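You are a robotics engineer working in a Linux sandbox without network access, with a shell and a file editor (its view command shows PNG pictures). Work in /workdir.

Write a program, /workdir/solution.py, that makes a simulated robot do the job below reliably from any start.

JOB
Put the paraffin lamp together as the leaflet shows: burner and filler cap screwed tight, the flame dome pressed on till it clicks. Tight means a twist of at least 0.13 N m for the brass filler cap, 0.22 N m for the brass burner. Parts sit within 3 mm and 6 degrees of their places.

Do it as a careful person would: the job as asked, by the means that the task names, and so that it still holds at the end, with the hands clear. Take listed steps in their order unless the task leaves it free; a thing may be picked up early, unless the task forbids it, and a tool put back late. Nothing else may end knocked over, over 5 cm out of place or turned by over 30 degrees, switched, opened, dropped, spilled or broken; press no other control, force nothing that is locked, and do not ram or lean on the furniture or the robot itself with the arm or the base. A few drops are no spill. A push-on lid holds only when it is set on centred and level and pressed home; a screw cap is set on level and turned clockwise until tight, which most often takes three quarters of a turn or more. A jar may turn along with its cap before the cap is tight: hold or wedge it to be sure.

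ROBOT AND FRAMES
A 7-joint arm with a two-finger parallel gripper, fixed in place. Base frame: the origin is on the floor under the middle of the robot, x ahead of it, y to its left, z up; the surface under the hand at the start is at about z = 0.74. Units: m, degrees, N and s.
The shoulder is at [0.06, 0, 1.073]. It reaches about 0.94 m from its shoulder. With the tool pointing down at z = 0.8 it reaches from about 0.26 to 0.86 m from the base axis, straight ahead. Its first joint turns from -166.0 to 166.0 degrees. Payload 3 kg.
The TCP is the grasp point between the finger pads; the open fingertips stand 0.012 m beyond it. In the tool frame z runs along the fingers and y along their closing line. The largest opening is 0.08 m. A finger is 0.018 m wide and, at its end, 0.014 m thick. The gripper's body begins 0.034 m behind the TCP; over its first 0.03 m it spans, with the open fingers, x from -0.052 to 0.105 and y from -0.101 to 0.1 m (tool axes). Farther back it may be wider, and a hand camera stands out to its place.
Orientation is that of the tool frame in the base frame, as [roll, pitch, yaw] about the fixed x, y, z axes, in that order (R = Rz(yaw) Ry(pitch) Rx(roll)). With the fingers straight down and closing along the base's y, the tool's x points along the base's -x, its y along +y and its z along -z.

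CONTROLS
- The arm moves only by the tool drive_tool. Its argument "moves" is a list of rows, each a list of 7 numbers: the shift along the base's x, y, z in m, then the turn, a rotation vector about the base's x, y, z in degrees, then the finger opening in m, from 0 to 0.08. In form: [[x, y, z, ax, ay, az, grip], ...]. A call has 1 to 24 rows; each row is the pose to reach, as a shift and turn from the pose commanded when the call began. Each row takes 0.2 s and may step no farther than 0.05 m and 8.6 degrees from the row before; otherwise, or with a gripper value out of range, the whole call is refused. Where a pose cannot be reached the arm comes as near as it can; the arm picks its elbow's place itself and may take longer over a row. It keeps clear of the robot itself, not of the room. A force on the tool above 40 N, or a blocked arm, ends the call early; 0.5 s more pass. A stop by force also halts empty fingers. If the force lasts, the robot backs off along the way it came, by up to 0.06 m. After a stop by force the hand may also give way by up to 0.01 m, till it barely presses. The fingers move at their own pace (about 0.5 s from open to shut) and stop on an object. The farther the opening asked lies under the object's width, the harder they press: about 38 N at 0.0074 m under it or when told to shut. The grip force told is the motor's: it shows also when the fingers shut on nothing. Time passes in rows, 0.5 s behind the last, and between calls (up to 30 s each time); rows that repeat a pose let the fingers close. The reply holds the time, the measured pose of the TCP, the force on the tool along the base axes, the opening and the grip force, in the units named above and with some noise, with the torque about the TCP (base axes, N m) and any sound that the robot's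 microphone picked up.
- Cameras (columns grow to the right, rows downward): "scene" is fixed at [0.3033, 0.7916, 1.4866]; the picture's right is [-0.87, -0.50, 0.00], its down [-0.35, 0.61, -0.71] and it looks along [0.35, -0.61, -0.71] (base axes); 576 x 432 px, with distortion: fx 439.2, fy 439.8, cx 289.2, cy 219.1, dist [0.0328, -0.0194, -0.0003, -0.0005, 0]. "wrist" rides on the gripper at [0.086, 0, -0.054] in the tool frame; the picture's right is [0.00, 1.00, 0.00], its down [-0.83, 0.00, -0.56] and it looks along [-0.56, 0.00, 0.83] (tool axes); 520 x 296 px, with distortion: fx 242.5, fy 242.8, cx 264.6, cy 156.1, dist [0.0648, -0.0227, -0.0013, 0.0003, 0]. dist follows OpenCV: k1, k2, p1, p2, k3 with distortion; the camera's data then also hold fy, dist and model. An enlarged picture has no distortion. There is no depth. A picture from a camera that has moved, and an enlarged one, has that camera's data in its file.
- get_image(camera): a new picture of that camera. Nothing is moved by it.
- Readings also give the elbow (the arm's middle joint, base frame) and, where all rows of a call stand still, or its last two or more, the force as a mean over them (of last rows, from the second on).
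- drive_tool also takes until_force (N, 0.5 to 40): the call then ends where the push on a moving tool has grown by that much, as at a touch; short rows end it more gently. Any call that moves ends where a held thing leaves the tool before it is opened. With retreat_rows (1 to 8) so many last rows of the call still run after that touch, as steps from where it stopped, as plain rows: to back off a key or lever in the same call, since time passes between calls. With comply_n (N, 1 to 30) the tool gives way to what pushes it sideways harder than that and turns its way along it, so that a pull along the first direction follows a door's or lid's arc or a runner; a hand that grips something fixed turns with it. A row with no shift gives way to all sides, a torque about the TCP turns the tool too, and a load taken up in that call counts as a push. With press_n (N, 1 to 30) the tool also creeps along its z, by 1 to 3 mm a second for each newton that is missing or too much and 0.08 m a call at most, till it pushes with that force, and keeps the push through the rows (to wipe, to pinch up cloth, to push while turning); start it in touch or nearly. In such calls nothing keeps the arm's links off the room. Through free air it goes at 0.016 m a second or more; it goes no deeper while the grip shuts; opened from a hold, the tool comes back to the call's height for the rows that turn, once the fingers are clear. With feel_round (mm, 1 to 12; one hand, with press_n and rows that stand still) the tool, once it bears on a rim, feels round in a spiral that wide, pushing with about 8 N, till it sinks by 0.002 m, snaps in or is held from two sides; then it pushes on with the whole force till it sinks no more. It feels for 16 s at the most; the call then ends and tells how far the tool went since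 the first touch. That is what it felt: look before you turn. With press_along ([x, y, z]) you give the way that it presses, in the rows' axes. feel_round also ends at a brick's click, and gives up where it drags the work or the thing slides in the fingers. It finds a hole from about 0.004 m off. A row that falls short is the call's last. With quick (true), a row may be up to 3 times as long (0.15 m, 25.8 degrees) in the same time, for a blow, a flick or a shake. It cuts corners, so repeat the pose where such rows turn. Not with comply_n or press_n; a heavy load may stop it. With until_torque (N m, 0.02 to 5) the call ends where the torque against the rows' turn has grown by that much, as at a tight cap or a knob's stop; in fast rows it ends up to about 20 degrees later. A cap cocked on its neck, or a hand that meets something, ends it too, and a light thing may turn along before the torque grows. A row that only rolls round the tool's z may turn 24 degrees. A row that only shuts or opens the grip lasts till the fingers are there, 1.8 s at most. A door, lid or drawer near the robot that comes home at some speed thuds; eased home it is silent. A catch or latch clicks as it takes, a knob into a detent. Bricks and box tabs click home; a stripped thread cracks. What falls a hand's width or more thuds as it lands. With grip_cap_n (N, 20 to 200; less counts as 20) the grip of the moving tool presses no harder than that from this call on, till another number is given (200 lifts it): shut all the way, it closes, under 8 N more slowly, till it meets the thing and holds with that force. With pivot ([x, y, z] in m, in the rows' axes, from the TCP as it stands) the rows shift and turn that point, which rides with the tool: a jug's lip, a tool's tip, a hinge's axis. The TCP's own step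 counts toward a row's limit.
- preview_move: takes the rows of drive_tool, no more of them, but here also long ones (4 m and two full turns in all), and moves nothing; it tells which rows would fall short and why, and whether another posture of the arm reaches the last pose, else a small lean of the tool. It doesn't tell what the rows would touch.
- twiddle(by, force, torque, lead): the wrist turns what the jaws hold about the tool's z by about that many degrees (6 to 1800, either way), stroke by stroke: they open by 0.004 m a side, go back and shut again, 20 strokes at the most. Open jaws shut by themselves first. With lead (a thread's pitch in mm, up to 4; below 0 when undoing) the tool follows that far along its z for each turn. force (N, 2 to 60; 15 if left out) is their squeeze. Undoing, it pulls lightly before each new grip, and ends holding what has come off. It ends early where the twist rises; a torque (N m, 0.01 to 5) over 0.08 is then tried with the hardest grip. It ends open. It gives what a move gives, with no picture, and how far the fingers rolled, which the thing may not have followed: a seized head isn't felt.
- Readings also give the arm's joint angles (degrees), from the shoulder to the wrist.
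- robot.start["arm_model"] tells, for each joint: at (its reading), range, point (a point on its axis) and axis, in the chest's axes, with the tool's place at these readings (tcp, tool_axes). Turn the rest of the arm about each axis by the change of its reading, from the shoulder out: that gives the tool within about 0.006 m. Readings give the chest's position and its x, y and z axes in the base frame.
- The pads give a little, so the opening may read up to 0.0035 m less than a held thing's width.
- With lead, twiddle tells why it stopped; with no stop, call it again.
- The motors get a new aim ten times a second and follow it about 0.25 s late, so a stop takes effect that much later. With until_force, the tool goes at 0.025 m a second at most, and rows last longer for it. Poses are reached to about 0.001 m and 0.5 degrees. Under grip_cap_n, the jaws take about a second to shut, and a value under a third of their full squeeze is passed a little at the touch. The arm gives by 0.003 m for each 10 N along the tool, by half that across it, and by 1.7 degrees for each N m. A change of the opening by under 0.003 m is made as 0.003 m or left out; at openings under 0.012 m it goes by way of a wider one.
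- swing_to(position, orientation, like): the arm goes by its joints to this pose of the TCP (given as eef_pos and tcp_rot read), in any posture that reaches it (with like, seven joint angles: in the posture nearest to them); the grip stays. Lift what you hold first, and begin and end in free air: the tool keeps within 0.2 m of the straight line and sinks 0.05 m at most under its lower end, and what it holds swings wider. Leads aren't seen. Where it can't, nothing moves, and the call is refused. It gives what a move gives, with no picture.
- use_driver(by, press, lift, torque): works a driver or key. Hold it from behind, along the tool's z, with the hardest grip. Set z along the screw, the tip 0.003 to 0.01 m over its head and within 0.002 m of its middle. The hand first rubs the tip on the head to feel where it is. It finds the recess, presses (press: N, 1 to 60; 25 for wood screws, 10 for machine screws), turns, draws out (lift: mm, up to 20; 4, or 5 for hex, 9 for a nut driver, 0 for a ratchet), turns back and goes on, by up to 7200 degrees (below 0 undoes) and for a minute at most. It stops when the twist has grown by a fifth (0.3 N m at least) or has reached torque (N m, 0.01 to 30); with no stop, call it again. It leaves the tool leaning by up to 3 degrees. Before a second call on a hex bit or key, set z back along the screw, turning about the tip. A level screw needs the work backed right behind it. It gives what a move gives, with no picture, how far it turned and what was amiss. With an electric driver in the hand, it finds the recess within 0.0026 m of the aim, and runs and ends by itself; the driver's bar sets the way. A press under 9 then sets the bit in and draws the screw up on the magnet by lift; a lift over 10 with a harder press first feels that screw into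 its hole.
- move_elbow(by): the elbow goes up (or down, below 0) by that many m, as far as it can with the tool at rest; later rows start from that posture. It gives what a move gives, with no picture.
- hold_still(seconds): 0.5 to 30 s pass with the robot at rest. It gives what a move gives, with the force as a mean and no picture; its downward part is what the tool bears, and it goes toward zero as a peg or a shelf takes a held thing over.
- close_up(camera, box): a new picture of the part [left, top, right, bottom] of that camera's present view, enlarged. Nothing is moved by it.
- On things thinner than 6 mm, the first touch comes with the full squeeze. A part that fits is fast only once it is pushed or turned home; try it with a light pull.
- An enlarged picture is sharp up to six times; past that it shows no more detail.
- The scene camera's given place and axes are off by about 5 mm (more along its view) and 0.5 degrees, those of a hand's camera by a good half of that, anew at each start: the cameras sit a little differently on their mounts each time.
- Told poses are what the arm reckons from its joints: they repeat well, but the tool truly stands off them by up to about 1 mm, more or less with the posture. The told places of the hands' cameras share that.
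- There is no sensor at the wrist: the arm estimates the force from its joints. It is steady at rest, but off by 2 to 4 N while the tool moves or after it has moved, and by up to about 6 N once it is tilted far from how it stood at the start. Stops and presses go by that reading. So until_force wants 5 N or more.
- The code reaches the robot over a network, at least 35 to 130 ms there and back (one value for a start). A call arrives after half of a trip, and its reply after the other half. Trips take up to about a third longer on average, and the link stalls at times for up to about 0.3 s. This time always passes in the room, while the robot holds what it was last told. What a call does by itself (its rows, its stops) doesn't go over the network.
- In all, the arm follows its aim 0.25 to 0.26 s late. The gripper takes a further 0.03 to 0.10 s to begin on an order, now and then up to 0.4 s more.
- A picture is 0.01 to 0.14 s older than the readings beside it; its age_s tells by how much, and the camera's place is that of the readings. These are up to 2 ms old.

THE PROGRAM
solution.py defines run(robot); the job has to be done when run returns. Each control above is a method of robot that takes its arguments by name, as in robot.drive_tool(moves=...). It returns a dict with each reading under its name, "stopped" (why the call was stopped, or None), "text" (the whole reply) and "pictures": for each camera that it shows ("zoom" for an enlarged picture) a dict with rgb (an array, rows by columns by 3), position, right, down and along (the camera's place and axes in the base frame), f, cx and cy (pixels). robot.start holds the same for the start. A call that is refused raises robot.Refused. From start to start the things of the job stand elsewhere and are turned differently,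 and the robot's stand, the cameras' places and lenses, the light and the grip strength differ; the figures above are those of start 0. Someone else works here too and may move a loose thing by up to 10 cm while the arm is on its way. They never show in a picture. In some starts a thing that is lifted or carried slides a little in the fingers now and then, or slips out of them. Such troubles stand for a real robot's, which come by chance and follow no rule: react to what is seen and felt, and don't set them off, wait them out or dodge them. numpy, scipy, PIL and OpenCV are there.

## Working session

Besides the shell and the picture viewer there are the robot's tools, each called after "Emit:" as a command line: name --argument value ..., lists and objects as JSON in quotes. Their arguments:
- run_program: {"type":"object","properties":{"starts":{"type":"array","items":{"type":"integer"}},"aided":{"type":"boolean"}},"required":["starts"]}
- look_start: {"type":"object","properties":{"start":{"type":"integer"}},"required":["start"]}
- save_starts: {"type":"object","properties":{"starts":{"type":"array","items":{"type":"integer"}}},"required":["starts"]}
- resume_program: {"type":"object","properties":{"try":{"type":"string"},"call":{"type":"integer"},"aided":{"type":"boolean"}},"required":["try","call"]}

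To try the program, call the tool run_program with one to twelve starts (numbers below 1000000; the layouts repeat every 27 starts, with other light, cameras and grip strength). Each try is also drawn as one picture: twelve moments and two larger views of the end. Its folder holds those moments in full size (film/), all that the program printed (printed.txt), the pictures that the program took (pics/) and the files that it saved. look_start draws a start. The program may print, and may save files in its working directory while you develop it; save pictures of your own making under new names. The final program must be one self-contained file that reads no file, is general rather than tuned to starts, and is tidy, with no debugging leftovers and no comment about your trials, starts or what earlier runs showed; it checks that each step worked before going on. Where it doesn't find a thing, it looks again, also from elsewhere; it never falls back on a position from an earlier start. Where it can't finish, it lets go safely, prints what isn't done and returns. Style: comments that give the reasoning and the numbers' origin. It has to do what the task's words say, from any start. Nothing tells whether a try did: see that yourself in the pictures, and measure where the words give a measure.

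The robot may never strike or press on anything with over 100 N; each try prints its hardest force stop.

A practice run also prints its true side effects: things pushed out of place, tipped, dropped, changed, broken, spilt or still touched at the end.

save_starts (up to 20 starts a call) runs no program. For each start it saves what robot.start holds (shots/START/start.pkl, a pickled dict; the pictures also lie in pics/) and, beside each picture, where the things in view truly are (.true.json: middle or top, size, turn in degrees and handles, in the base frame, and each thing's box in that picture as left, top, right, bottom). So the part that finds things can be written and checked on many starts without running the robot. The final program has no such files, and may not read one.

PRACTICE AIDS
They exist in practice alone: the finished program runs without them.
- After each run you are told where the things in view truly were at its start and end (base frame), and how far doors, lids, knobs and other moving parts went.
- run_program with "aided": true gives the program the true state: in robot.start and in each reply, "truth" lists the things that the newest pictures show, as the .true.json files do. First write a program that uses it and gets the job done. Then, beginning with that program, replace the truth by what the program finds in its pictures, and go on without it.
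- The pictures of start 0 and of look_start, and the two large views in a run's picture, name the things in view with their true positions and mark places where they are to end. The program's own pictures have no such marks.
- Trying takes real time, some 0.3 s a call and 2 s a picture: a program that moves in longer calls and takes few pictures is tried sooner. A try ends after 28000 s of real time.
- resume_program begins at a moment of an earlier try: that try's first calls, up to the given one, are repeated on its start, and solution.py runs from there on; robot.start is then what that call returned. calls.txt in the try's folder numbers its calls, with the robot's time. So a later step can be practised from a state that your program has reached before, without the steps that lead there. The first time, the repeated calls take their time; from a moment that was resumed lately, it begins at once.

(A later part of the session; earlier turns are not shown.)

```bash
cd /workdir; sed -n 1,290p src/f_job.py
```

```text
# ---------------------------------------------------------------------------------------------
# The job

LEVEL = np.zeros(3)  # no yaw and no lean


class Job:
    def __init__(self, robot):
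        self.robot = robot
        self.kit = Kit()
        self.arm = Arm(robot)
        self.eyes = Eyes(robot, self.arm)
        self.finder = Finder(self.kit, self.arm.linkage)
        self.planner = Planner(self.arm, self.kit)
        self.seen = None  # the held part's pose in the tool frame, as a free fit gives it
        # The work lies around the point at which the scene camera looks.
        scene = Eyes.told(self.eyes.lenses["scene"])
        self.bearing = self.arm.linkage.polar(
            scene.p + scene.axis * (TABLE - scene.p[2]) / scene.axis[2])[0]

    # Looking

    def travel(self, goal):
        self.arm.unwind()
        if not self.arm.follow(self.planner.route(goal)):
            raise Trouble(f"the arm was stopped on its way ({self.arm.reply['stopped']})")
        self.arm.trim()
        self.arm.lift_elbow()

    def rise(self, bearing, radius=0.45):
        """Goes to where the hand is clear of everything and its camera overlooks the table."""
        self.travel(np.r_[self.arm.linkage.place(bearing, radius, TABLE + 0.42), bearing, 0, 12])

    def survey(self):
        """Finds all things from above, or checks that they are still where they were."""
        kit, finder = self.kit, self.finder
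        missing = [part for part in kit.all if part is kit.tank or not part.on_lamp]
        views = []
        for again, (radius, offsets) in enumerate(((0.45, (-30, 0, 30)), (0.58, (-42, -14, 14, 42)),
                                                   (0.36, (-60, -20, 20, 60)))):
            nearer_end = self.arm.linkage.polar(self.arm.tool.p)[0] > self.bearing
            for offset in sorted(offsets, reverse=nearer_end):
                self.rise(self.bearing + offset, radius)
                views.append(self.eyes.panorama())
            latest = views[-len(offsets):]
            within = 2.0 if again else 0.2  # things are moved by 0.1 m at most, but they may roll
            # A fallen part comes last: it is told by the edges that nothing else explains.
            for part in sorted(missing, key=lambda part: part.fell):
                if part is kit.tank:
                    found = finder.find_lamp(latest, within)
                elif part is kit.leaflet:
                    found = kit.tank.pose and finder.find(part, [self.eyes.take("scene")], within)
                elif part.fell:  # in the end even a faint lead is worth a close look
                    found = finder.find(part, latest, within, True, 0.3 if again else finder.FAIR)
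                else:
                    found = finder.find(part, latest, within)
                    if not found and again == 2 and kit.tank.pose and part in kit.order:
                        found = part.fell = finder.find(part, latest, within, True)
                if found or part in (kit.block, kit.board) or part is kit.leaflet and part.pose:
                    missing.remove(part)
            if not missing:
                break
        for part in missing:
            if part is not kit.leaflet and part.pose is None:
                raise Trouble(f"the {part.name} was not found")
        return views

    def viewpoint(self, part, target, distance, bearing=0, tilt=0, slant=(0, 0)):
        """Brings the wrist camera to look at the target, as near as can be to the way asked.

        bearing is the hand's yaw from the arm's, tilt its lean, slant the target's angle off the
        middle of the picture.
        """
        wanted = self.arm.linkage.polar(target)[0] + bearing
        yaw, lean, extra = grid(self.planner.yaws(target, 20), [-30, -20, -10, 0, 10, 20],
                                [0, 0.02, 0.05, 0.1, 0.16]).T
        stances = np.c_[np.zeros((len(yaw), 3)), yaw, 0 * yaw, lean]
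        sight = self.eyes.mount.out(turn([*slant, 0])[:, 2] * (distance + extra[:, None]))
        stances[:, :3] = target - np.einsum("nij,nj->ni", attitude(stances), sight)
        hidden = self.planner.hidden(stances, self.eyes.mount.p, part.marks, part)
        cost = abs(yaw - wanted) / 40 + abs(lean + tilt) / 15 + extra / 0.04 + 4 * hidden
        stance = self.planner.choose(stances, cost, OPEN, least=0.012)
        if stance is None:
            raise Trouble(f"the camera cannot be brought to look at the {part.name}")
        self.travel(stance)

    def calibrate(self):
        """Looks at the tank's two necks from all sides to find how the wrist camera sits."""
        tank, necks = self.kit.tank, [self.kit.neck, self.kit.filler]
        views = []
        for bearing, tilt, distance, slant in (
                (0, -20, 0.25, (0, 0)), (-90, 0, 0.15, (0, 20)), (-90, 0, 0.125, (-16, 0)),
                (0, 20, 0.15, (0, 0)), (90, 0, 0.15, (0, 20)), (90, 0, 0.125, (-16, 0)),
                (180, 0, 0.15, (0, 0))):
            self.viewpoint(necks[0], necks[0].middle, distance, bearing, tilt, slant)
            views.append(self.eyes.zoom(tank.pose.out(Shape.ring(0.07, 0.08, 12)[0]), 0.012))
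            views += [self.eyes.zoom(neck.skin, 0.016) for neck in necks]
        share = self.eyes.calibrate([tank, *necks], views)
        dbg('calibrated %.2f' % share, mm(self.eyes.mount.p - self.eyes.told_mount.p), Rotation.from_matrix((self.eyes.told_mount.inverse() * self.eyes.mount).R).as_rotvec(degrees=True) * 10, mm(tank.pose.p), mm(necks[0].pose.p), mm(necks[1].pose.p), tru(tank))
        if share < 0.7:
            self.eyes.mount = self.eyes.told_mount
            raise Trouble("the pictures of the tank do not agree")

    def locate(self, part):
        """Takes a close look at the part from two sides."""
        views = []
        middle = 20 + 60 * (len(part.missed) % 3)  # other sides after a look that failed
        nearer = 1 if self.arm.aim[3] > self.arm.linkage.polar(part.middle)[0] + middle else -1
        for side in (nearer, -nearer):
            self.viewpoint(part, part.middle, 0.17 + part.shape.reach, middle + 45 * side)
            views.append(self.eyes.zoom(part.skin, 0.025 + 0.4 * part.shape.reach * part.fell))
        if not self.finder.study(part, views):
            part.missed.append(part.middle)
            part.fell = part.fell or len(part.missed) > 1
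            raise Trouble(f"the {part.name} is not where it was")

    def measure(self, part, within, steady=False):
        """Measures the place of a part whose height and tilt are known; gives the picture.

        One slanting picture mixes up height and distance. If the part should have been steady,
        a small change along the line of sight is put down mostly to its height, which the two
        close views give half as well as its place.
        """
        view = self.eyes.zoom(part.skin, within + 3 * MM)
        level, others = [within, within, 0, 0, 0, 0], self.kit.placed(but=part)
        if len(view.outline(part.shape, part.pose, others)[0]) < 40:  # a neighbour hides it
            dbg('hidden', part.name)
            return view
        pose, share = fit(part.shape, part.pose, Pose(part.middle), [view], level, level, others)
        change, sight = pose.p - part.pose.p, part.middle - view.camera.p
        if steady and np.linalg.norm(change) < 1.5 * MM:
            weighed = sight * [1, 1, 0.25]
            pose.p -= sight * (weighed @ change) / (weighed @ sight)
        dbg('measure', part.name, mm(pose.p), 'moved', mm(change), 'share %.2f' % share, tru(part))
        if share < 0.45:
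            raise Trouble(f"the {part.name} is not where it was")
        part.pose = pose
        return view

    # Holding

    def grasps(self, part):
        """Stances that put the pads on the part's gripping band, and their costs."""
        pose, yaws = part.pose, self.planner.yaws(part.pose.p)
        leans = [0, 4, -4, 8, -8, 13, -13, 19, 25, 32, 40]
        if pose.tilt > 45:
            leans += [-19, -24]
        elif part is self.kit.shade:  # the chimney will pass through it, beside the hand
            leans = [60]
        if 4 < pose.tilt < 172:  # the closing line has to be level and square to its axis
            square = np.degrees(np.arctan2(pose.axis[1], pose.axis[0])) + span(360, 180)
            yaws = square[(square > yaws[0] - 25) & (square < yaws[-1] + 25)]
        yaw, lean, side = grid(yaws, leans, sorted({-part.side, part.side})).T
        stances = np.c_[np.zeros((len(yaw), 3)), yaw, 0 * yaw, lean]
        R = attitude(stances)
        extent = lambda way: PAD * np.abs(way @ R[..., ::2]).sum(1)  # of a pad, from its middle
        pads = pose.p + pose.axis * (part.low + extent(pose.axis))[:, None] + R[..., 1] * side[:, None]
        pads[:, 2] = np.maximum(pads[:, 2], part.skin[:, 2].min() + 0.4 * MM + extent(UP))
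        stances[:, :3] = pads - R @ PAD_MIDDLE
        if pose.tilt > 45:  # the hand can lean farther to the side that lifts its camera
            axis = DOWN @ (pose.axis @ R).T
            return stances, np.abs(np.degrees(np.arctan2(-axis[0], axis[2])) - 20) / 10
        return stances, np.abs(lean) / (4 if part.shape.height < 0.01 else 12)

    def pick(self, part):
        """Grips the part, lifts it and finds how it sits in the fingers."""
        arm, upright = self.arm, part.pose.tilt < 4
        if upright:
            part.pose = Pose(part.pose.p)
        width = part.width if upright or part.side else 2 * part.shape.radius
        opening = min(width + 0.014, OPEN)
        stances, cost = self.grasps(part)
        cost += 8 * self.planner.hidden(stances, self.eyes.mount.p, part.marks, part)
        for yaw in part.tried:  # what went wrong then may have had to do with the way it was taken
            cost += 0.5 * (abs(stances[:, 3] - yaw) < 25)
        clear = np.ptp(part.skin[:, 2]) - part.low * upright + 0.008
        stance = self.planner.choose(stances, cost, opening, clear + 0.032, but=part)
        if stance is None:
            raise Trouble(f"the hand has no room to grip the {part.name}")
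        dbg('grasp', part.name, mm(stance))
        part.tried.append(stance[3])
        offset = stance - np.r_[part.pose.p, LEVEL]
        self.travel(raised(stance, clear + 0.032))
        self.measure(part, 4 * MM, steady=True)
        stance = offset + np.r_[part.pose.p, LEVEL]
        arm.grip = opening
        arm.go(raised(stance, clear), 0.015)
        arm.trim()
        if not arm.feel(raised(stance, 4 * MM), 5 * MM, 8):
            raise Trouble(f"the fingers met something over the {part.name}")
        if part.low < MM and upright:
            # A washer is too thin to trust the pictures for its height: the tips feel for it.
            touched = not arm.feel(raised(stance, -3 * MM), 0.7 * MM, 5)
            dbg('touch', touched, mm(arm.stance - stance))
            if not touched or arm.stance[2] > stance[2] + 3 * MM:
                raise Trouble(f"the fingers did not come down beside the {part.name}")
            arm.go(np.r_[stance[:2], arm.stance[2] + 0.3 * MM, stance[3:]])
        elif not arm.feel(stance):
            arm.go(raised(arm.aim, 0.5 * MM))
        self.measure(part, MM, steady=True)
        arm.fingers(part.width - part.squeeze)
        dbg('gripped', arm.opening * 1000, arm.reply['gripper_force'], mm(arm.stance - stance))
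        if upright:  # the pads shift it as they close, the wide ring by several millimetres
            view = self.measure(part, 8 * MM)
        else:  # the pads may have turned it
            view = self.eyes.zoom(part.skin, 5 * MM)
            part.pose = self.finder.judge(part, part.pose, [view], 3 * MM, (12, 12, 0))[1]
        arm.held, arm.in_hand = part, view.tool.inverse() * part.pose
        self.seen = self.fit_held(view, arm.in_hand)[0]
        dbg('in hand', mm(arm.in_hand.p), 'seen', mm(self.seen.p - arm.in_hand.p), swing(arm.in_hand.axis, self.seen.axis))
        if not arm.go(raised(arm.aim, 0.03), 0.012):
            raise Trouble(f"the {part.name} could not be lifted ({arm.reply['stopped']})")
        arm.trim()
        arm.heard.clear()
        part.worked, part.fast, part.fell = 0, False, not upright
        self.check_held()

    def fit_held(self, view, guess, shift=0.0, twist=0.0, free=1.0):
        """Flat pads let a part slide along them and turn about the closing line, but little else."""
        part = self.arm.held
        pose, share = fit(part.shape, view.tool * guess, view.tool * Pose(PAD_MIDDLE), [view],
                          free * np.array([2 * MM, 0.5 * MM, 2 * MM, 1, 3, 0]),
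                          [shift, 0, shift, 0, twist, 0], self.kit.placed(but=part))
        return view.tool.inverse() * pose, share

    def check_held(self):
        """Looks at the part in the fingers and takes note if it has slid; tells if it has."""
        arm, part = self.arm, self.arm.held
        view = self.eyes.zoom(part.skin, 8 * MM)
        unmoved = self.fit_held(view, self.seen, free=0)[1]
        seen, share = max((self.fit_held(view, self.seen, shift, twist) for shift, twist in
                           ((0, 0), (3 * MM, 5), (10 * MM, 20))), key=lambda result: result[1])
        change = seen * self.seen.inverse()
        dbg('held', part.name, mm(seen.p - self.seen.p), swing(self.seen.axis, seen.axis), 'share %.2f was %.2f' % (share, unmoved), 'o %.1f' % (arm.opening * 1000), mm(part.middle[:2]), '%.1f' % (part.pose.p[2] * 1000), tru(part))
        if share < 0.45:
            raise Trouble(f"the {part.name} is no longer seen in the fingers")
        # Other fits are often nearly as good, so only a clearly better one counts.
        if share < unmoved + 0.15:
            return False
        dbg('SLID')
        self.seen, arm.in_hand = seen, change * arm.in_hand
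        part.pose = arm.tool * arm.in_hand
        return True

    def upright(self, foot, yaws):
        """Stances that hold the part upright with its foot at that point."""
        stances = np.zeros((len(yaws), 6))
        stances[:, 3], stances[:, 4:] = yaws, swing(DOWN @ self.arm.in_hand.axis, UP)[:2]
        stances[:, :3] = foot - attitude(stances) @ self.arm.in_hand.p
        return stances

    def let_go(self, lift):
        arm = self.arm
        arm.held = arm.in_hand = None
        arm.fingers(arm.opening + 7 * MM)
        arm.go(raised(arm.aim, lift), 0.015)
        arm.trim()
        arm.fingers(OPEN)

    def set_down(self):
        """Stands the held part on the table, as nearly upright as the hand can lean."""
        arm, part = self.arm, self.arm.held
        spot = self.planner.free_spot(part.middle)
        level = self.upright(spot, [0])[0, 4:]
        leans = np.vstack([grid([0], span(85, 5)), level])
        stances = np.array([np.r_[spot, yaw, lean]
                            for yaw in self.planner.yaws(spot, 30) for lean in leans])
        R = attitude(stances)
        stances[:, :2] -= (R @ arm.in_hand.out(part.shape.middle))[:, :2]
        depth = -(R[:, 2] @ arm.in_hand.out(part.shape.skin).T).min(1)
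        body = -(R[:, 2] @ box_skin(hand_boxes(OPEN)[4:]).T).min(1)
        fall = np.maximum(0, body + 3 * MM - depth)  # a hand that leans far meets the table first
        stances[:, 2] += depth + fall
        # It tips onto its foot if its middle is well over it. If it was upside down, it can only
        # be laid on its side this time.
        tilt = np.degrees(np.arccos(np.clip(R[:, 2] @ arm.in_hand.axis, -1, 1)))
        cost = fall / 0.008 + tilt / 20 + 6 * (tilt > 0.6 * part.shape.tipping) + 12 * (tilt > 92)
        stance = self.planner.choose(stances, cost, arm.opening + 7 * MM, 0.04)
        if stance is None:
            raise Trouble(f"there is no room to set the {part.name} down")
        dbg('set down', part.name, mm(stance))
        self.travel(raised(stance, 0.04))
        if arm.feel(raised(stance, 6 * MM), 4 * MM, 8):
            arm.feel(raised(stance, -2 * MM))
        part.fell = part.fell or part.pose.tilt > 4
        dbg('released', 'tilt %.1f' % part.pose.tilt, 'over %.1f' % ((part.skin[:, 2].min() - TABLE) * 1000), tru(part))
        part.pose = Pose(part.pose.p - UP * (part.skin[:, 2].min() - TABLE), part.pose.R)
        self.let_go(0.06)
```

```bash
cd /workdir; sed -n 290,530p src/f_job.py
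```

```text
    def free_hand(self):
        """After a trouble: sets down what is still held and lifts the open hand clear."""
        arm, part = self.arm, self.arm.held
        if part:
            try:
                self.check_held()
            except Trouble:
                part.fell = True
                if arm.opening < arm.grip + 2 * MM:  # nothing keeps the fingers apart
                    self.let_go(0.06)
                    return part.drop()
            lamp = max(other.skin[:, 2].max() for other in self.kit.placed() if other.on_lamp)
            if np.linalg.norm((part.middle - self.kit.tank.middle)[:2]) < 0.08:
                arm.go(raised(arm.aim, max(0, lamp + 0.02 - part.skin[:, 2].min())), 0.006)
            return self.set_down()
        self.let_go(0.06 if arm.stance[2] < TABLE + 0.3 else 0)

    # Fitting

    def place(self, part):
        """Lowers the held part onto its seat and lets go."""
        arm, kit = self.arm, self.kit
        base, depth = kit.base[part], part.entry - part.seat
        # The wick tube would meet the palm before the cork washer is down; it falls the last bit.
        end = 4 * MM if part is kit.cork else part.proud - MM
        stances = self.upright(kit.seat_of(part) + UP * end, self.planner.yaws(base.pose.p))
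        mid_wrist = np.abs(stances[:, 3] - arm.linkage.polar(base.pose.p)[0] - 45)
        stance = self.planner.choose(stances, mid_wrist / 300, arm.opening + 7 * MM, depth + 0.025)
        if stance is None:
            raise Trouble(f"the hand has no room to put the {part.name} on")
        over = lambda height: self.upright(kit.seat_of(part) + UP * height, stance[3:4])[0]
        self.travel(over(depth + 0.025))
        self.check_held()
        self.measure(base, 6 * MM)
        # Each fit is looked at once more just before it is entered.
        for height in (depth + 4 * MM, 16 * MM)[:1 + (depth > 0.035)]:
            for _ in range(3):
                if not arm.feel(over(height), 5 * MM, 8):
                    raise Trouble(f"the {part.name} met something on its way down")
                arm.trim()
                if not self.check_held():
                    break
        dbg('over', mm(arm.stance - arm.aim), tru(part), tru(base))
        short = lambda: arm.stance[2] - over(max(end, part.proud))[2] > 2 * MM
        if not arm.feel(over(end), 1.5 * MM) and short():
            dbg('short', mm(arm.stance - over(0)), arm.reply['force'], tru(part))
            self.check_held()  # it may be down already, having slid in the fingers
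        if short():
            arm.feel_round(8)
            if short():
                part.fell = True  # it may have been taken the wrong way up
                raise Trouble(f"the {part.name} did not go down")
        dbg('down', mm(arm.stance - over(0)), arm.reply['force'], tru(part))
        part.pose = Pose(kit.seat_of(part) + UP * part.proud)
        self.let_go(max(part.entry - part.seat, part.shape.height) - part.low + 0.02)

    def hover(self, part, opening):
        """Brings the fingers over a part on its neck; gives the stance at its top once it is home."""
        over = self.kit.seat_of(part) + UP * (part.shape.height + TIP + 0.02)
        yaws = self.planner.yaws(over)
        stances = np.c_[np.tile(over, (len(yaws), 1)), yaws, np.zeros((len(yaws), 2))]
        # If it is askew, one finger is to meet its high side.
        stance = self.planner.choose(stances, 10 * abs(attitude(stances)[..., 0] @ part.pose.axis), opening)
        if stance is None:
            raise Trouble(f"the hand has no room to press the {part.name}")
        self.arm.fingers(opening)
        self.travel(stance)
        return raised(stance, -0.02)

    def push_down(self, part):
        """A washer that hangs on its neck goes down under the fingertips, one on each side."""
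        home = self.hover(part, 2 * part.shape.start[:, 0].min() + 2.5 * MM)
        self.arm.feel(raised(home, MM), 1.5 * MM, 10)
        dbg('pushed', mm(self.arm.stance - home), self.arm.reply['force'], tru(part))
        part.pose = Pose(self.kit.seat_of(part))
        self.let_go(0.055)

    def straddle(self, part, width, low):
        """Lowers the open fingers beside the part, their tips that low over its foot.

        Gives the yaws between which they can turn there, the high one first.
        """
        arm, opening = self.arm, width + 8 * MM
        place = np.r_[part.pose.p[:2], self.kit.seat_of(part)[2] + low + TIP]
        start, end = self.planner.sweep(place, opening + 6 * MM, part)
        dbg('sweep', start, end)
        at = lambda height: np.r_[part.pose.p + UP * (height + TIP), start, 0, 0]
        self.travel(at(part.shape.height + 0.03))
        self.measure(part, 3 * MM, steady=True)
        arm.grip = opening
        arm.go(at(part.shape.height + 6 * MM), 0.01)
        if not arm.feel(at(low), 3 * MM, 8):
            raise Trouble(f"the fingers met something beside the {part.name}")
        return start, end

    def screw(self, part):
        """Runs the part down its thread, which takes three turns, and tightens it."""
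        arm, kit = self.arm, self.kit
        seat = kit.seat_of(part)[2]
        # At first it rests on the start of the thread; later the pictures tell to 1 mm.
        left = np.clip(part.pose.p[2] - seat + MM, 0, part.proud) if part.worked else part.proud
        part.pose = Pose(part.pose.p)
        low = part.low + 3 * MM  # tips that brush the burner's shoulder would wind it back
        start, end = self.straddle(part, part.width, low)
        part.worked += 1
        angle = left / part.proud * 1080 + 60
        count = int(angle / (start - end)) + 1
        for done in np.arange(count) / count:
            part.pose = Pose(np.r_[part.pose.p[:2], seat + left * (1 - done)])
            # A light grip slips at the end of the thread before it can drag the tank along.
            self.regrip(part, low, end + angle / count, part.width - 4 * MM)
            arm.press(5, [arm.aim] * 3 + list(arm.rolls(end)))
            dbg('stroke', angle / count, mm(arm.stance - arm.aim), arm.reply['force'], arm.reply['gripper_force'], tru(part), tru(self.kit.tank))
            arm.fingers(part.width + 8 * MM)
        part.pose = Pose(np.r_[part.pose.p[:2], seat])
        checkpoint(self, 'down ' + part.name)
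        width, low = 2 * part.shape.radius, 6 * MM
        if width > part.width + MM:  # the burner's wide body gives more leverage than its neck
            arm.go(raised(arm.aim, 0.02), 0.01)
            start, end = self.straddle(part, width, low)
        for _ in range(3):
            self.regrip(part, low, min(start, end + 40), width - 0.01)
            part.fast = self.tighten(1.25 * (0.13 if part is kit.cap else 0.22))
            dbg('tightened', part.fast, tru(part), tru(self.kit.tank))
            arm.fingers(width + 8 * MM)
            dbg('opened', tru(part), tru(self.kit.tank))
            if part.fast:
                break
        self.let_go(0.055)

    def regrip(self, part, low, yaw, opening):
        """Winds the open fingers back to that yaw and shuts them on the part."""
        arm = self.arm
        arm.go(np.r_[part.pose.p + UP * (low + TIP), arm.aim[3], 0, 0], 0.01)
        arm.send(arm.rolls(yaw))
        arm.fingers(opening)

    def tighten(self, torque):
        """Turns on with the hardest grip until the pads slip; tells if that twist was felt.

        The felt twist is off by up to 0.1 N m, so the turn goes on after it. Even a weak grip
        slips only at about 1.4 times the twist that the task asks for.
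        """
        arm = self.arm
        end = arm.aim[3] - 30
        arm.send([raised(arm.aim, -2.5 * MM)])  # 8 N on the tank, lest it turn along
        pressed = arm.aim
        dbg('pressed', arm.reply['force'], arm.reply['moment'][2], arm.reply['gripper_force'])
        felt = "torque" in str(arm.send(arm.rolls(end, 3), until_torque=torque)["stopped"])
        dbg('felt', arm.reply['stopped'], arm.stance[3] - pressed[3], arm.reply['force'], arm.reply['moment'][2], tru(self.kit.cap), tru(self.kit.burner), tru(self.kit.tank))
        turned = np.arange(arm.aim[3], end - 5, -3)
        arm.send([np.r_[pressed[:3], yaw, pressed[4:]] for yaw in turned])
        dbg('slipped', mm(arm.stance - pressed), arm.reply['force'], arm.reply['moment'][2])
        return felt

    def click(self, part):
        """Presses the dome home with the shut fingers. A push fit takes 25 N at the most."""
        arm = self.arm
        clicked = lambda: any("snap" in sound or "click" in sound for sound in arm.heard)
        home = self.hover(part, 0)
        part.worked += 1
        for force in (28, 35):
            if not clicked():
                arm.go(raised(home, 5 * MM), 0.01)
                # The arm gives by 0.3 mm for each newton, so the rows lead on well under the top.
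                arm.send([raised(home, z) for z in np.linspace(4, -14, 19) * MM], until_force=force)
                dbg('pressed', mm(arm.stance - home), arm.reply['force'])
        self.let_go(0.04)
        if not clicked():
            self.locate(part)
        part.fast = clicked() or self.kit.off_seat(part, part.pose)[1] < 0.8 * MM

    def fit_part(self, part):
        """One round for a part: looks where it is and does what comes next. Tells if it is done."""
        kit = self.kit
        self.locate(part)
        beside, over = kit.off_seat(part, part.pose)
        hangs = part in (kit.red, kit.cork) and beside < 4 * MM and over < 0.016
        if hangs and not kit.sits(part, part.pose):
            self.push_down(part)
            self.locate(part)
        if not kit.sits(part, part.pose):
            upright = part.pose.tilt < 4
            self.pick(part)
            self.place(part) if upright else self.set_down()
            return False
        kit.drag_lamp(part)
        # The pictures give its height to about 1 mm; a second try leaves more to the feel.
        if part.proud and not (part.fast and over < (1.2 if part.worked < 2 else 2.5) * MM):
            self.click(part) if part is kit.dome else self.screw(part)
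            return False
        part.pose = Pose(np.r_[part.pose.p[:2], kit.seat_of(part)[2]])
        part.on_lamp, part.fell = True, False
        return True

    def persist(self, step, *args):
        """Repeats a step until it is done; after a trouble, frees the hand and looks anew."""
        lost = False
        for _ in range(12):
            try:
                if lost:
                    self.free_hand()
                    self.survey()
                    lost = False
                if step(*args) is not False:
                    return
            except (Trouble, self.robot.Refused) as trouble:
                print(f"Looking again: {trouble}.")
                lost = True
        raise Trouble("it went wrong too often")

    def assemble(self):
        kit = self.kit
        if not restore(self):
            views = self.survey()
            self.persist(self.calibrate)
            for view in views:  # the same pictures tell more now that the camera's place is known
                view.camera = view.tool * self.eyes.mount
            for part in kit.order + [kit.block, kit.board]:
                self.finder.find(part, views, 0.2)
            self.finder.usual = self.finder.clutter(views[:3])
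        for part in kit.order:
            if part.on_lamp: continue  # dev
            checkpoint(self, part.name)
            self.persist(self.fit_part, part)


def run(robot):
    job = Job(robot)
    try:
        job.assemble()
        print("The lamp is put together.")
    except (Trouble, robot.Refused) as trouble:
        left = ", ".join(part.name for part in job.kit.order if not part.on_lamp)
        print(f"Stopped: {trouble}. Not done: {left}.")
    try:
        job.free_hand()
        job.rise(job.bearing)
    except (Trouble, robot.Refused) as trouble:
        print(f"The hand could not be parked: {trouble}.")
```

```bash
cd /workdir; cat src/c_vision.py
```

```text
# ---------------------------------------------------------------------------------------------
# Seeing

def box_hides(box, points, eye):
    ends = (box - eye)[:, None] / (points - eye + 1e-12)
    enter, leave = ends.min(0).max(1), ends.max(0).min(1)
    return (enter < leave) & (enter < 1) & (leave > 0)


class View:
    """An undistorted picture with its camera; tool is the tool's pose if it is the wrist's."""

    def __init__(self, picture, camera, grey, tool=None, opening=OPEN):
        self.rgb, self.grey = picture["rgb"], grey
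        self.f, self.centre = picture["f"], np.array([picture["cx"], picture["cy"]])
        self.camera, self.tool, self.opening = camera, tool, opening
        self.size = np.array(self.rgb.shape[1::-1])
        self.smooth = self.tone(0.8)
        self.fields = {}

    def tone(self, blur):
        """The root of the brightness: edges in shadow then count about as much as the others."""
        return cv2.GaussianBlur(np.sqrt(self.rgb.astype(np.float32)), (0, 0), blur)

    def project(self, points):
        v = self.camera.into(points)
        return self.centre + self.f * v[..., :2] / np.maximum(v[..., 2:], 1e-3)

    def inside(self, pixels, border=2):
        return ((pixels >= border) & (pixels <= self.size - 1 - border)).all(-1)

    def scale(self, point):
        """Pixels per metre at a point."""
        return self.f / max(self.camera.into(point)[2], 0.02)

    def normals(self, points, tangents):
        along = unit(self.project(points + tangents * 1e-4) - self.project(points))
        return np.stack([-along[..., 1], along[..., 0]], -1)

    def shows(self, points, others):
        """Which of the points lie in the picture, behind neither a finger nor another thing."""
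        shown = self.inside(self.project(points))
        if self.tool is not None:
            for box in hand_boxes(self.opening)[:4] + np.array([[-0.4], [0.4]]) * MM:
                shown &= ~box_hides(box, self.tool.into(points), self.tool.into(self.camera.p))
        sights = unit(points - self.camera.p)
        for other in others:
            aside = np.linalg.norm(np.cross(other.middle - self.camera.p, sights), axis=1)
            if (aside < other.shape.reach).any():
                shown &= ~other.shape.hides(other.pose.into(points), other.pose.into(self.camera.p))
        return shown

    def outline(self, shape, pose, others=()):
        """The points and tangents of the shape's outline that this picture can show."""
        points, tangents = shape.outline(pose.into(self.camera.p))
        points, tangents = pose.out(points), tangents @ pose.R.T
        shown = self.shows(points, others)
        return points[shown], tangents[shown]

    def cover(self, shape, pose, others=()):
        """The share of the outline that is neither hidden nor out of the picture."""
        whole = len(shape.outline(pose.into(self.camera.p))[0])
        return len(self.outline(shape, pose, others)[0]) / max(whole, 1)

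    def likeness(self, part, pose, others=()):
        """From 0 to 1: how well the colour there suits the part, give or take light and shadow."""
        faces = part.shape.faces
        faces = pose.out(faces[~part.shape.hides(faces, pose.into(self.camera.p))])
        u, v = np.rint(self.project(faces[self.shows(faces, others)])).astype(int).T
        if len(u) < 5:
            return 0.0
        red, green, blue = np.log((self.rgb[v, u] + 4.0) / self.grey).T
        tint = np.median([red - green, blue - green, (red + green + blue) / 3], 1)
        return 1 / (1 + (((tint - part.tint) / [0.3, 0.35, 1.0]) ** 4).sum())

    def clutter(self, points, others):
        """Around each point: the amount of edges beside the other things, and of free view."""
        skins = [other.skin for other in others]
        skins += [self.tool.out(grid(*box.T)) for box in hand_boxes(self.opening)[:4]]
        free = np.ones(self.rgb.shape[:2], np.float32)
        for skin in skins:
            hull = cv2.convexHull(np.clip(self.project(skin), -9999, 9999).astype(np.int32))
            cv2.fillConvexPoly(free, hull, 0)
            cv2.polylines(free, [hull], True, 0, 14)
        edges = (self.field(2).astype(np.float32) ** 2).sum(2) / 127 ** 2
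        layers = cv2.GaussianBlur(np.dstack([edges * free, free]), (0, 0), 6)
        pixels = self.project(points)
        u, v = np.clip(pixels, 0, self.size - 1).astype(int).T
        return layers[v, u].T * self.inside(pixels)

    def field(self, slack):
        """Each pixel's edge direction as (cos, sin) of twice its angle, spread over slack pixels.

        Its length levels off at 1 for clear edges, so faint ones count nearly as much as strong
        ones, and grain and crossing edges cancel out.
        """
        level = max(0, int(round(2 * np.log2(max(slack, 1e-3)))))
        if level not in self.fields:
            slack = 2 ** (level / 2)
            tone = self.tone(0.7 + 0.15 * slack)
            gx, gy = cv2.Sobel(tone, -1, 1, 0), cv2.Sobel(tone, -1, 0, 1)
            xx, yy, xy = (gx * gx).sum(2), (gy * gy).sum(2), (gx * gy).sum(2)
            grain = np.percentile((xx + yy)[::3, ::3], 40)
            field = np.dstack([xx - yy, 2 * xy]) / (xx + yy + 10 * grain + 0.05)[..., None]
            field = cv2.GaussianBlur(field.astype(np.float32), (0, 0), 0.6 * slack)
            self.fields[level] = np.rint(127 * field).astype(np.int8)  # bytes, to save memory
        return self.fields[level]

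    def agreement(self, pixels, normals, slack):
        """How well edges run through the pixels with these normals: the mean, from -1 to 1."""
        u, v = np.moveaxis(np.clip(np.rint(pixels), 0, self.size - 1).astype(int), -1, 0)
        field, (nx, ny) = self.field(slack)[v, u], np.moveaxis(normals, -1, 0)
        score = (nx * nx - ny * ny) * field[..., 0] + 2 * nx * ny * field[..., 1]
        return (score * self.inside(pixels)).mean(-1) / 127

    def edges(self, points, tangents, reach):
        """Seeks the edge within reach pixels across the outline at each point.

        Gives its offset, its weight from 0 to 1, and how the offset changes as the point shifts.
        """
        pixels, normals = self.project(points), self.normals(points, tangents)
        steps = span(reach + 1, 0.5)
        across = pixels[:, None] + steps[:, None] * normals[:, None]
        strip = 0
        for aside in (-2, 0, 2):
            at = (across + aside * normals[:, None, ::-1] * [-1, 1]).astype(np.float32)
            strip = strip + cv2.remap(self.smooth, at, None, cv2.INTER_LINEAR,
                                      borderMode=cv2.BORDER_REPLICATE) / 3
        slope, steps = np.linalg.norm(strip[:, 2:] - strip[:, :-2], axis=2), steps[2:-2]
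        before, here, after = slope[:, :-2], slope[:, 1:-1], slope[:, 2:]
        peaks = here * ((here >= before) & (here > after))
        best = np.argmax(np.sqrt(peaks) * np.exp(-1.4 * (steps / reach) ** 2), 1)
        best = np.arange(len(points)), best
        bend = np.minimum(before - 2 * here + after, -1e-6)[best]
        offset = steps[best[1]] + 0.25 * np.clip((before - after)[best] / bend, -2, 2)
        v = self.camera.into(points)
        pull = np.c_[normals, -(normals * v[:, :2]).sum(1) / v[:, 2]] * self.f / v[:, 2:]
        return offset, np.clip(peaks[best] / 0.2 - 0.25, 0, 1), pull @ self.camera.R.T


def stitch(tiles):
    """Blends a square of enlargements, listed from the top left to the bottom right."""
    first, middle, last = tiles[0], tiles[len(tiles) // 2], tiles[-1]
    centre = first.centre * middle.f / first.f - 8  # a border where the lens leaves gaps
    size = (centre + (last.size - last.centre) * middle.f / last.f - 8).astype(int).tolist()
    total = 0
    for tile in tiles:
        weight = np.outer(*map(np.hanning, tile.size[::-1]))[..., None]
        scale = middle.f / tile.f
        layers = np.dstack([tile.rgb * weight, weight]).astype(np.float32)
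        total = total + cv2.warpAffine(layers, np.c_[np.eye(2) * scale, centre - scale * tile.centre], size)
    rgb = (total[..., :3] / np.maximum(total[..., 3:], 1e-12)).astype(np.uint8)
    picture = {"rgb": rgb, "f": middle.f, "cx": centre[0], "cy": centre[1]}
    return View(picture, middle.camera, middle.grey, middle.tool, middle.opening)


def leverage(pull, points, about):
    """Pixels of offset per metre of shift and per degree of turn in the frame `about`."""
    return np.c_[pull @ about.R, np.cross(points - about.p, pull) @ about.R * np.pi / 180]


def adjust(J, offset, weight, sigma, so_far):
    """A robust least-squares step, held back by the spread sigma expected of each unknown."""
    step = np.zeros(J.shape[1])
    for _ in range(8):
        # Neighbouring points share their errors, so each counts for a quarter.
        w = 0.25 * weight / (1 + ((offset - J @ step) / 0.8) ** 2)
        step = np.linalg.solve((J.T * w) @ J + np.diag(1 / sigma ** 2),
                               (J.T * w) @ offset - so_far / sigma ** 2)
    return step


def scan(shape, pose, about, view, changes, slack, others=()):
    """Scores the outline for each of the changes of pose; slack is their spacing in metres."""
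    points, tangents = view.outline(shape, pose, others)
    if len(points) < 12:
        return np.zeros(len(changes))
    keep = np.linspace(0, len(points) - 1, min(len(points), 160)).astype(int)
    points, tangents = points[keep], tangents[keep]
    normals = view.normals(points, tangents)
    if changes[:, 3:].any():
        points = about.out(about.into(points) @ turn(changes[:, 3:]).transpose(0, 2, 1))
    pixels = view.project(points + (changes[:, :3] @ about.R.T)[:, None])
    return view.agreement(pixels, normals, 0.6 * slack * view.scale(pose.p))


def fit(shape, pose, about, views, sigma, search=(0,) * 6, others=()):
    """Lays the shape over the pictures. Gives its pose and the share of its outline on edges.

    sigma and search hold, for the shifts and turns in the frame `about`, the expected error and
    the range that is combed first on ever finer grids.
    """
    sigma, search = np.maximum(sigma, 1e-7), np.array(search, float)
    metres = np.r_[1, 1, 1, [np.radians(shape.reach)] * 3]  # what a unit of each moves the outline
    pixel = 1 / max(view.scale(pose.p) for view in views)
    while (search * metres).max() > 1.5 * pixel:
        slack = max(pixel, 0.1 * MM)
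        while np.prod(2 * np.round(search * metres / slack) + 1) > 5000:
            slack *= 1.2
        changes = grid(*[span(half, step) for half, step in zip(search, slack / metres)])
        score = sum(scan(shape, pose, about, view, changes, slack, others) for view in views)
        pose = pose.moved(changes[score.argmax()], about)
        if slack <= max(1.5 * pixel, 0.1 * MM):
            break
        search = np.minimum(search / 2, 1.5 * slack / metres)
    start, change, share = pose, np.zeros(6), 0.0
    for reach in (4, 3, 2, 2):
        rows = []
        for view in views:
            points, tangents = view.outline(shape, pose, others)
            if len(points):
                offset, weight, pull = view.edges(points, tangents, reach)
                rows.append(np.c_[leverage(pull, points, about), offset, weight])
        if sum(map(len, rows)) < 25:
            return pose, 0.0
        rows = np.vstack(rows)
        share = np.mean((np.abs(rows[:, 6]) < 1) * np.minimum(2 * rows[:, 7], 1))
        change = change + adjust(rows[:, :6], rows[:, 6], rows[:, 7], sigma, change)
        pose = start.moved(change, about)
    return pose, share


class Eyes:
    """Takes the pictures and knows where the wrist camera truly sits."""

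    def __init__(self, robot, arm):
        self.robot, self.arm = robot, arm
        self.lenses = robot.start["pictures"]
        self.told_mount = arm.tool.inverse() * self.told(self.lenses["wrist"])
        self.mount = self.told_mount
        # Each camera starts with mostly the grey table in view, which gives its colour cast.
        self.grey = {name: np.median(lens["rgb"], (0, 1)) for name, lens in self.lenses.items()}

    @staticmethod
    def told(picture):
        axes = np.array([picture["right"], picture["down"], picture["along"]]).T
        return Pose(picture["position"], Rotation.from_matrix(axes).as_matrix())

    def take(self, camera, box=None):
        """A view of the box in that camera's picture; enlargements come free of distortion."""
        height, width = self.lenses[camera]["rgb"].shape[:2]
        box = [0, 0, width, height] if box is None else [int(round(edge)) for edge in box]
        if camera == "scene":
            picture = self.robot.close_up(camera=camera, box=box)["pictures"]["zoom"]
            return View(picture, self.told(picture), self.grey[camera])
        # A picture is older than the pose told with it, and the arm now and then creeps by half
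        # a millimetre, so only a picture counts before which the tool has stood still.
        for _ in range(4):
            picture = self.robot.close_up(camera=camera, box=box)["pictures"]["zoom"]
            before, tool = self.arm.tool, self.told(picture) * self.told_mount.inverse()
            self.arm.tool = tool
            if np.linalg.norm(tool.p - before.p) < 0.22 * MM:
                break
        return View(picture, tool * self.mount, self.grey[camera], tool, self.arm.opening)

    def panorama(self):
        """The wrist camera's whole view, put together from nine overlapping enlargements."""
        size = np.array(self.lenses["wrist"]["rgb"].shape[1::-1])
        tiles = [self.take("wrist", np.r_[corner, corner + 5] * np.tile(size, 2) / 13)
                 for corner in grid([0, 4, 8], [0, 4, 8])]
        return stitch(tiles)

    def zoom(self, points, margin, camera="wrist"):
        """A view that holds the points with a margin in metres.

        A pixel is kept as large as the 0.2 mm to which the profiles are known.
        """
        lens = self.lenses[camera]
        size = np.array(lens["rgb"].shape[1::-1])
        v = (self.arm.tool * self.mount if camera == "wrist" else self.told(lens)).into(points)
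        depth = np.maximum(v[:, 2:], 0.02)
        flat = np.clip(v[:, :2] / depth, -1.2, 1.2)
        r2 = (flat ** 2).sum(1, keepdims=True)
        flat = flat * (1 + lens["dist"][0] * r2 + lens["dist"][1] * r2 ** 2)
        pixels, border = lens["f"] * flat + [lens["cx"], lens["cy"]], lens["f"] * margin / depth
        low = np.clip((pixels - border).min(0), 0, size)
        high = np.clip((pixels + border).max(0), 0, size)
        least = max(1 / 6, 0.2 * MM * lens["f"] / depth.mean())
        half = size / 2 * np.clip(((high - low) / size).max(), least, 1)
        middle = np.clip((low + high) / 2, half, size - half)
        return self.take(camera, np.r_[middle - half, middle + half])

    def calibrate(self, parts, views):
        """Solves for the camera's mount and the parts' places from views on all sides of them."""
        about, start, places = self.mount, self.mount, [part.pose for part in parts]
        # The mount is off by about 3 mm, more along its view, and 0.3 degrees.
        sigma = np.r_[[6 * MM] * 3, [0.5] * 3, [10 * MM] * 3 * len(parts)]
        change = np.zeros(len(sigma))
        for rough in (True, True, False, False, False):
            rows = []
            for view, (k, part) in itertools.product(views, enumerate(parts)):
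                pose = part.pose
                if rough:  # until the mount is known, each picture has to be matched by itself
                    pose, share = fit(part.shape, pose, Pose(part.middle), [view],
                                      [5 * MM] * 3 + [0] * 3, [14 * MM] * 2 + [3 * MM, 0, 0, 0])
                    if share < 0.4:
                        continue
                points, tangents = view.outline(part.shape, pose)
                if len(points):
                    offset, weight, pull = view.edges(points, tangents, 3)
                    J = np.zeros((len(points), len(sigma)))
                    J[:, :6] = -leverage(pull, points, view.tool * about)
                    J[:, 6 + 3 * k:9 + 3 * k] = pull
                    rows.append(np.c_[J, offset + pull @ (pose.p - part.pose.p), weight])
            if not rows:
                return 0.0
            rows = np.vstack(rows)
            change += adjust(rows[:, :-2], rows[:, -2], rows[:, -1], sigma, change)
            self.mount = start.moved(change[:6], about)
            for view in views:
                view.camera = view.tool * self.mount
            for part, place, shift in zip(parts, places, change[6:].reshape(-1, 3)):
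                part.pose = Pose(place.p + shift)
        return np.mean((np.abs(rows[:, -2]) < 1.5) * np.minimum(2 * rows[:, -1], 1))
```

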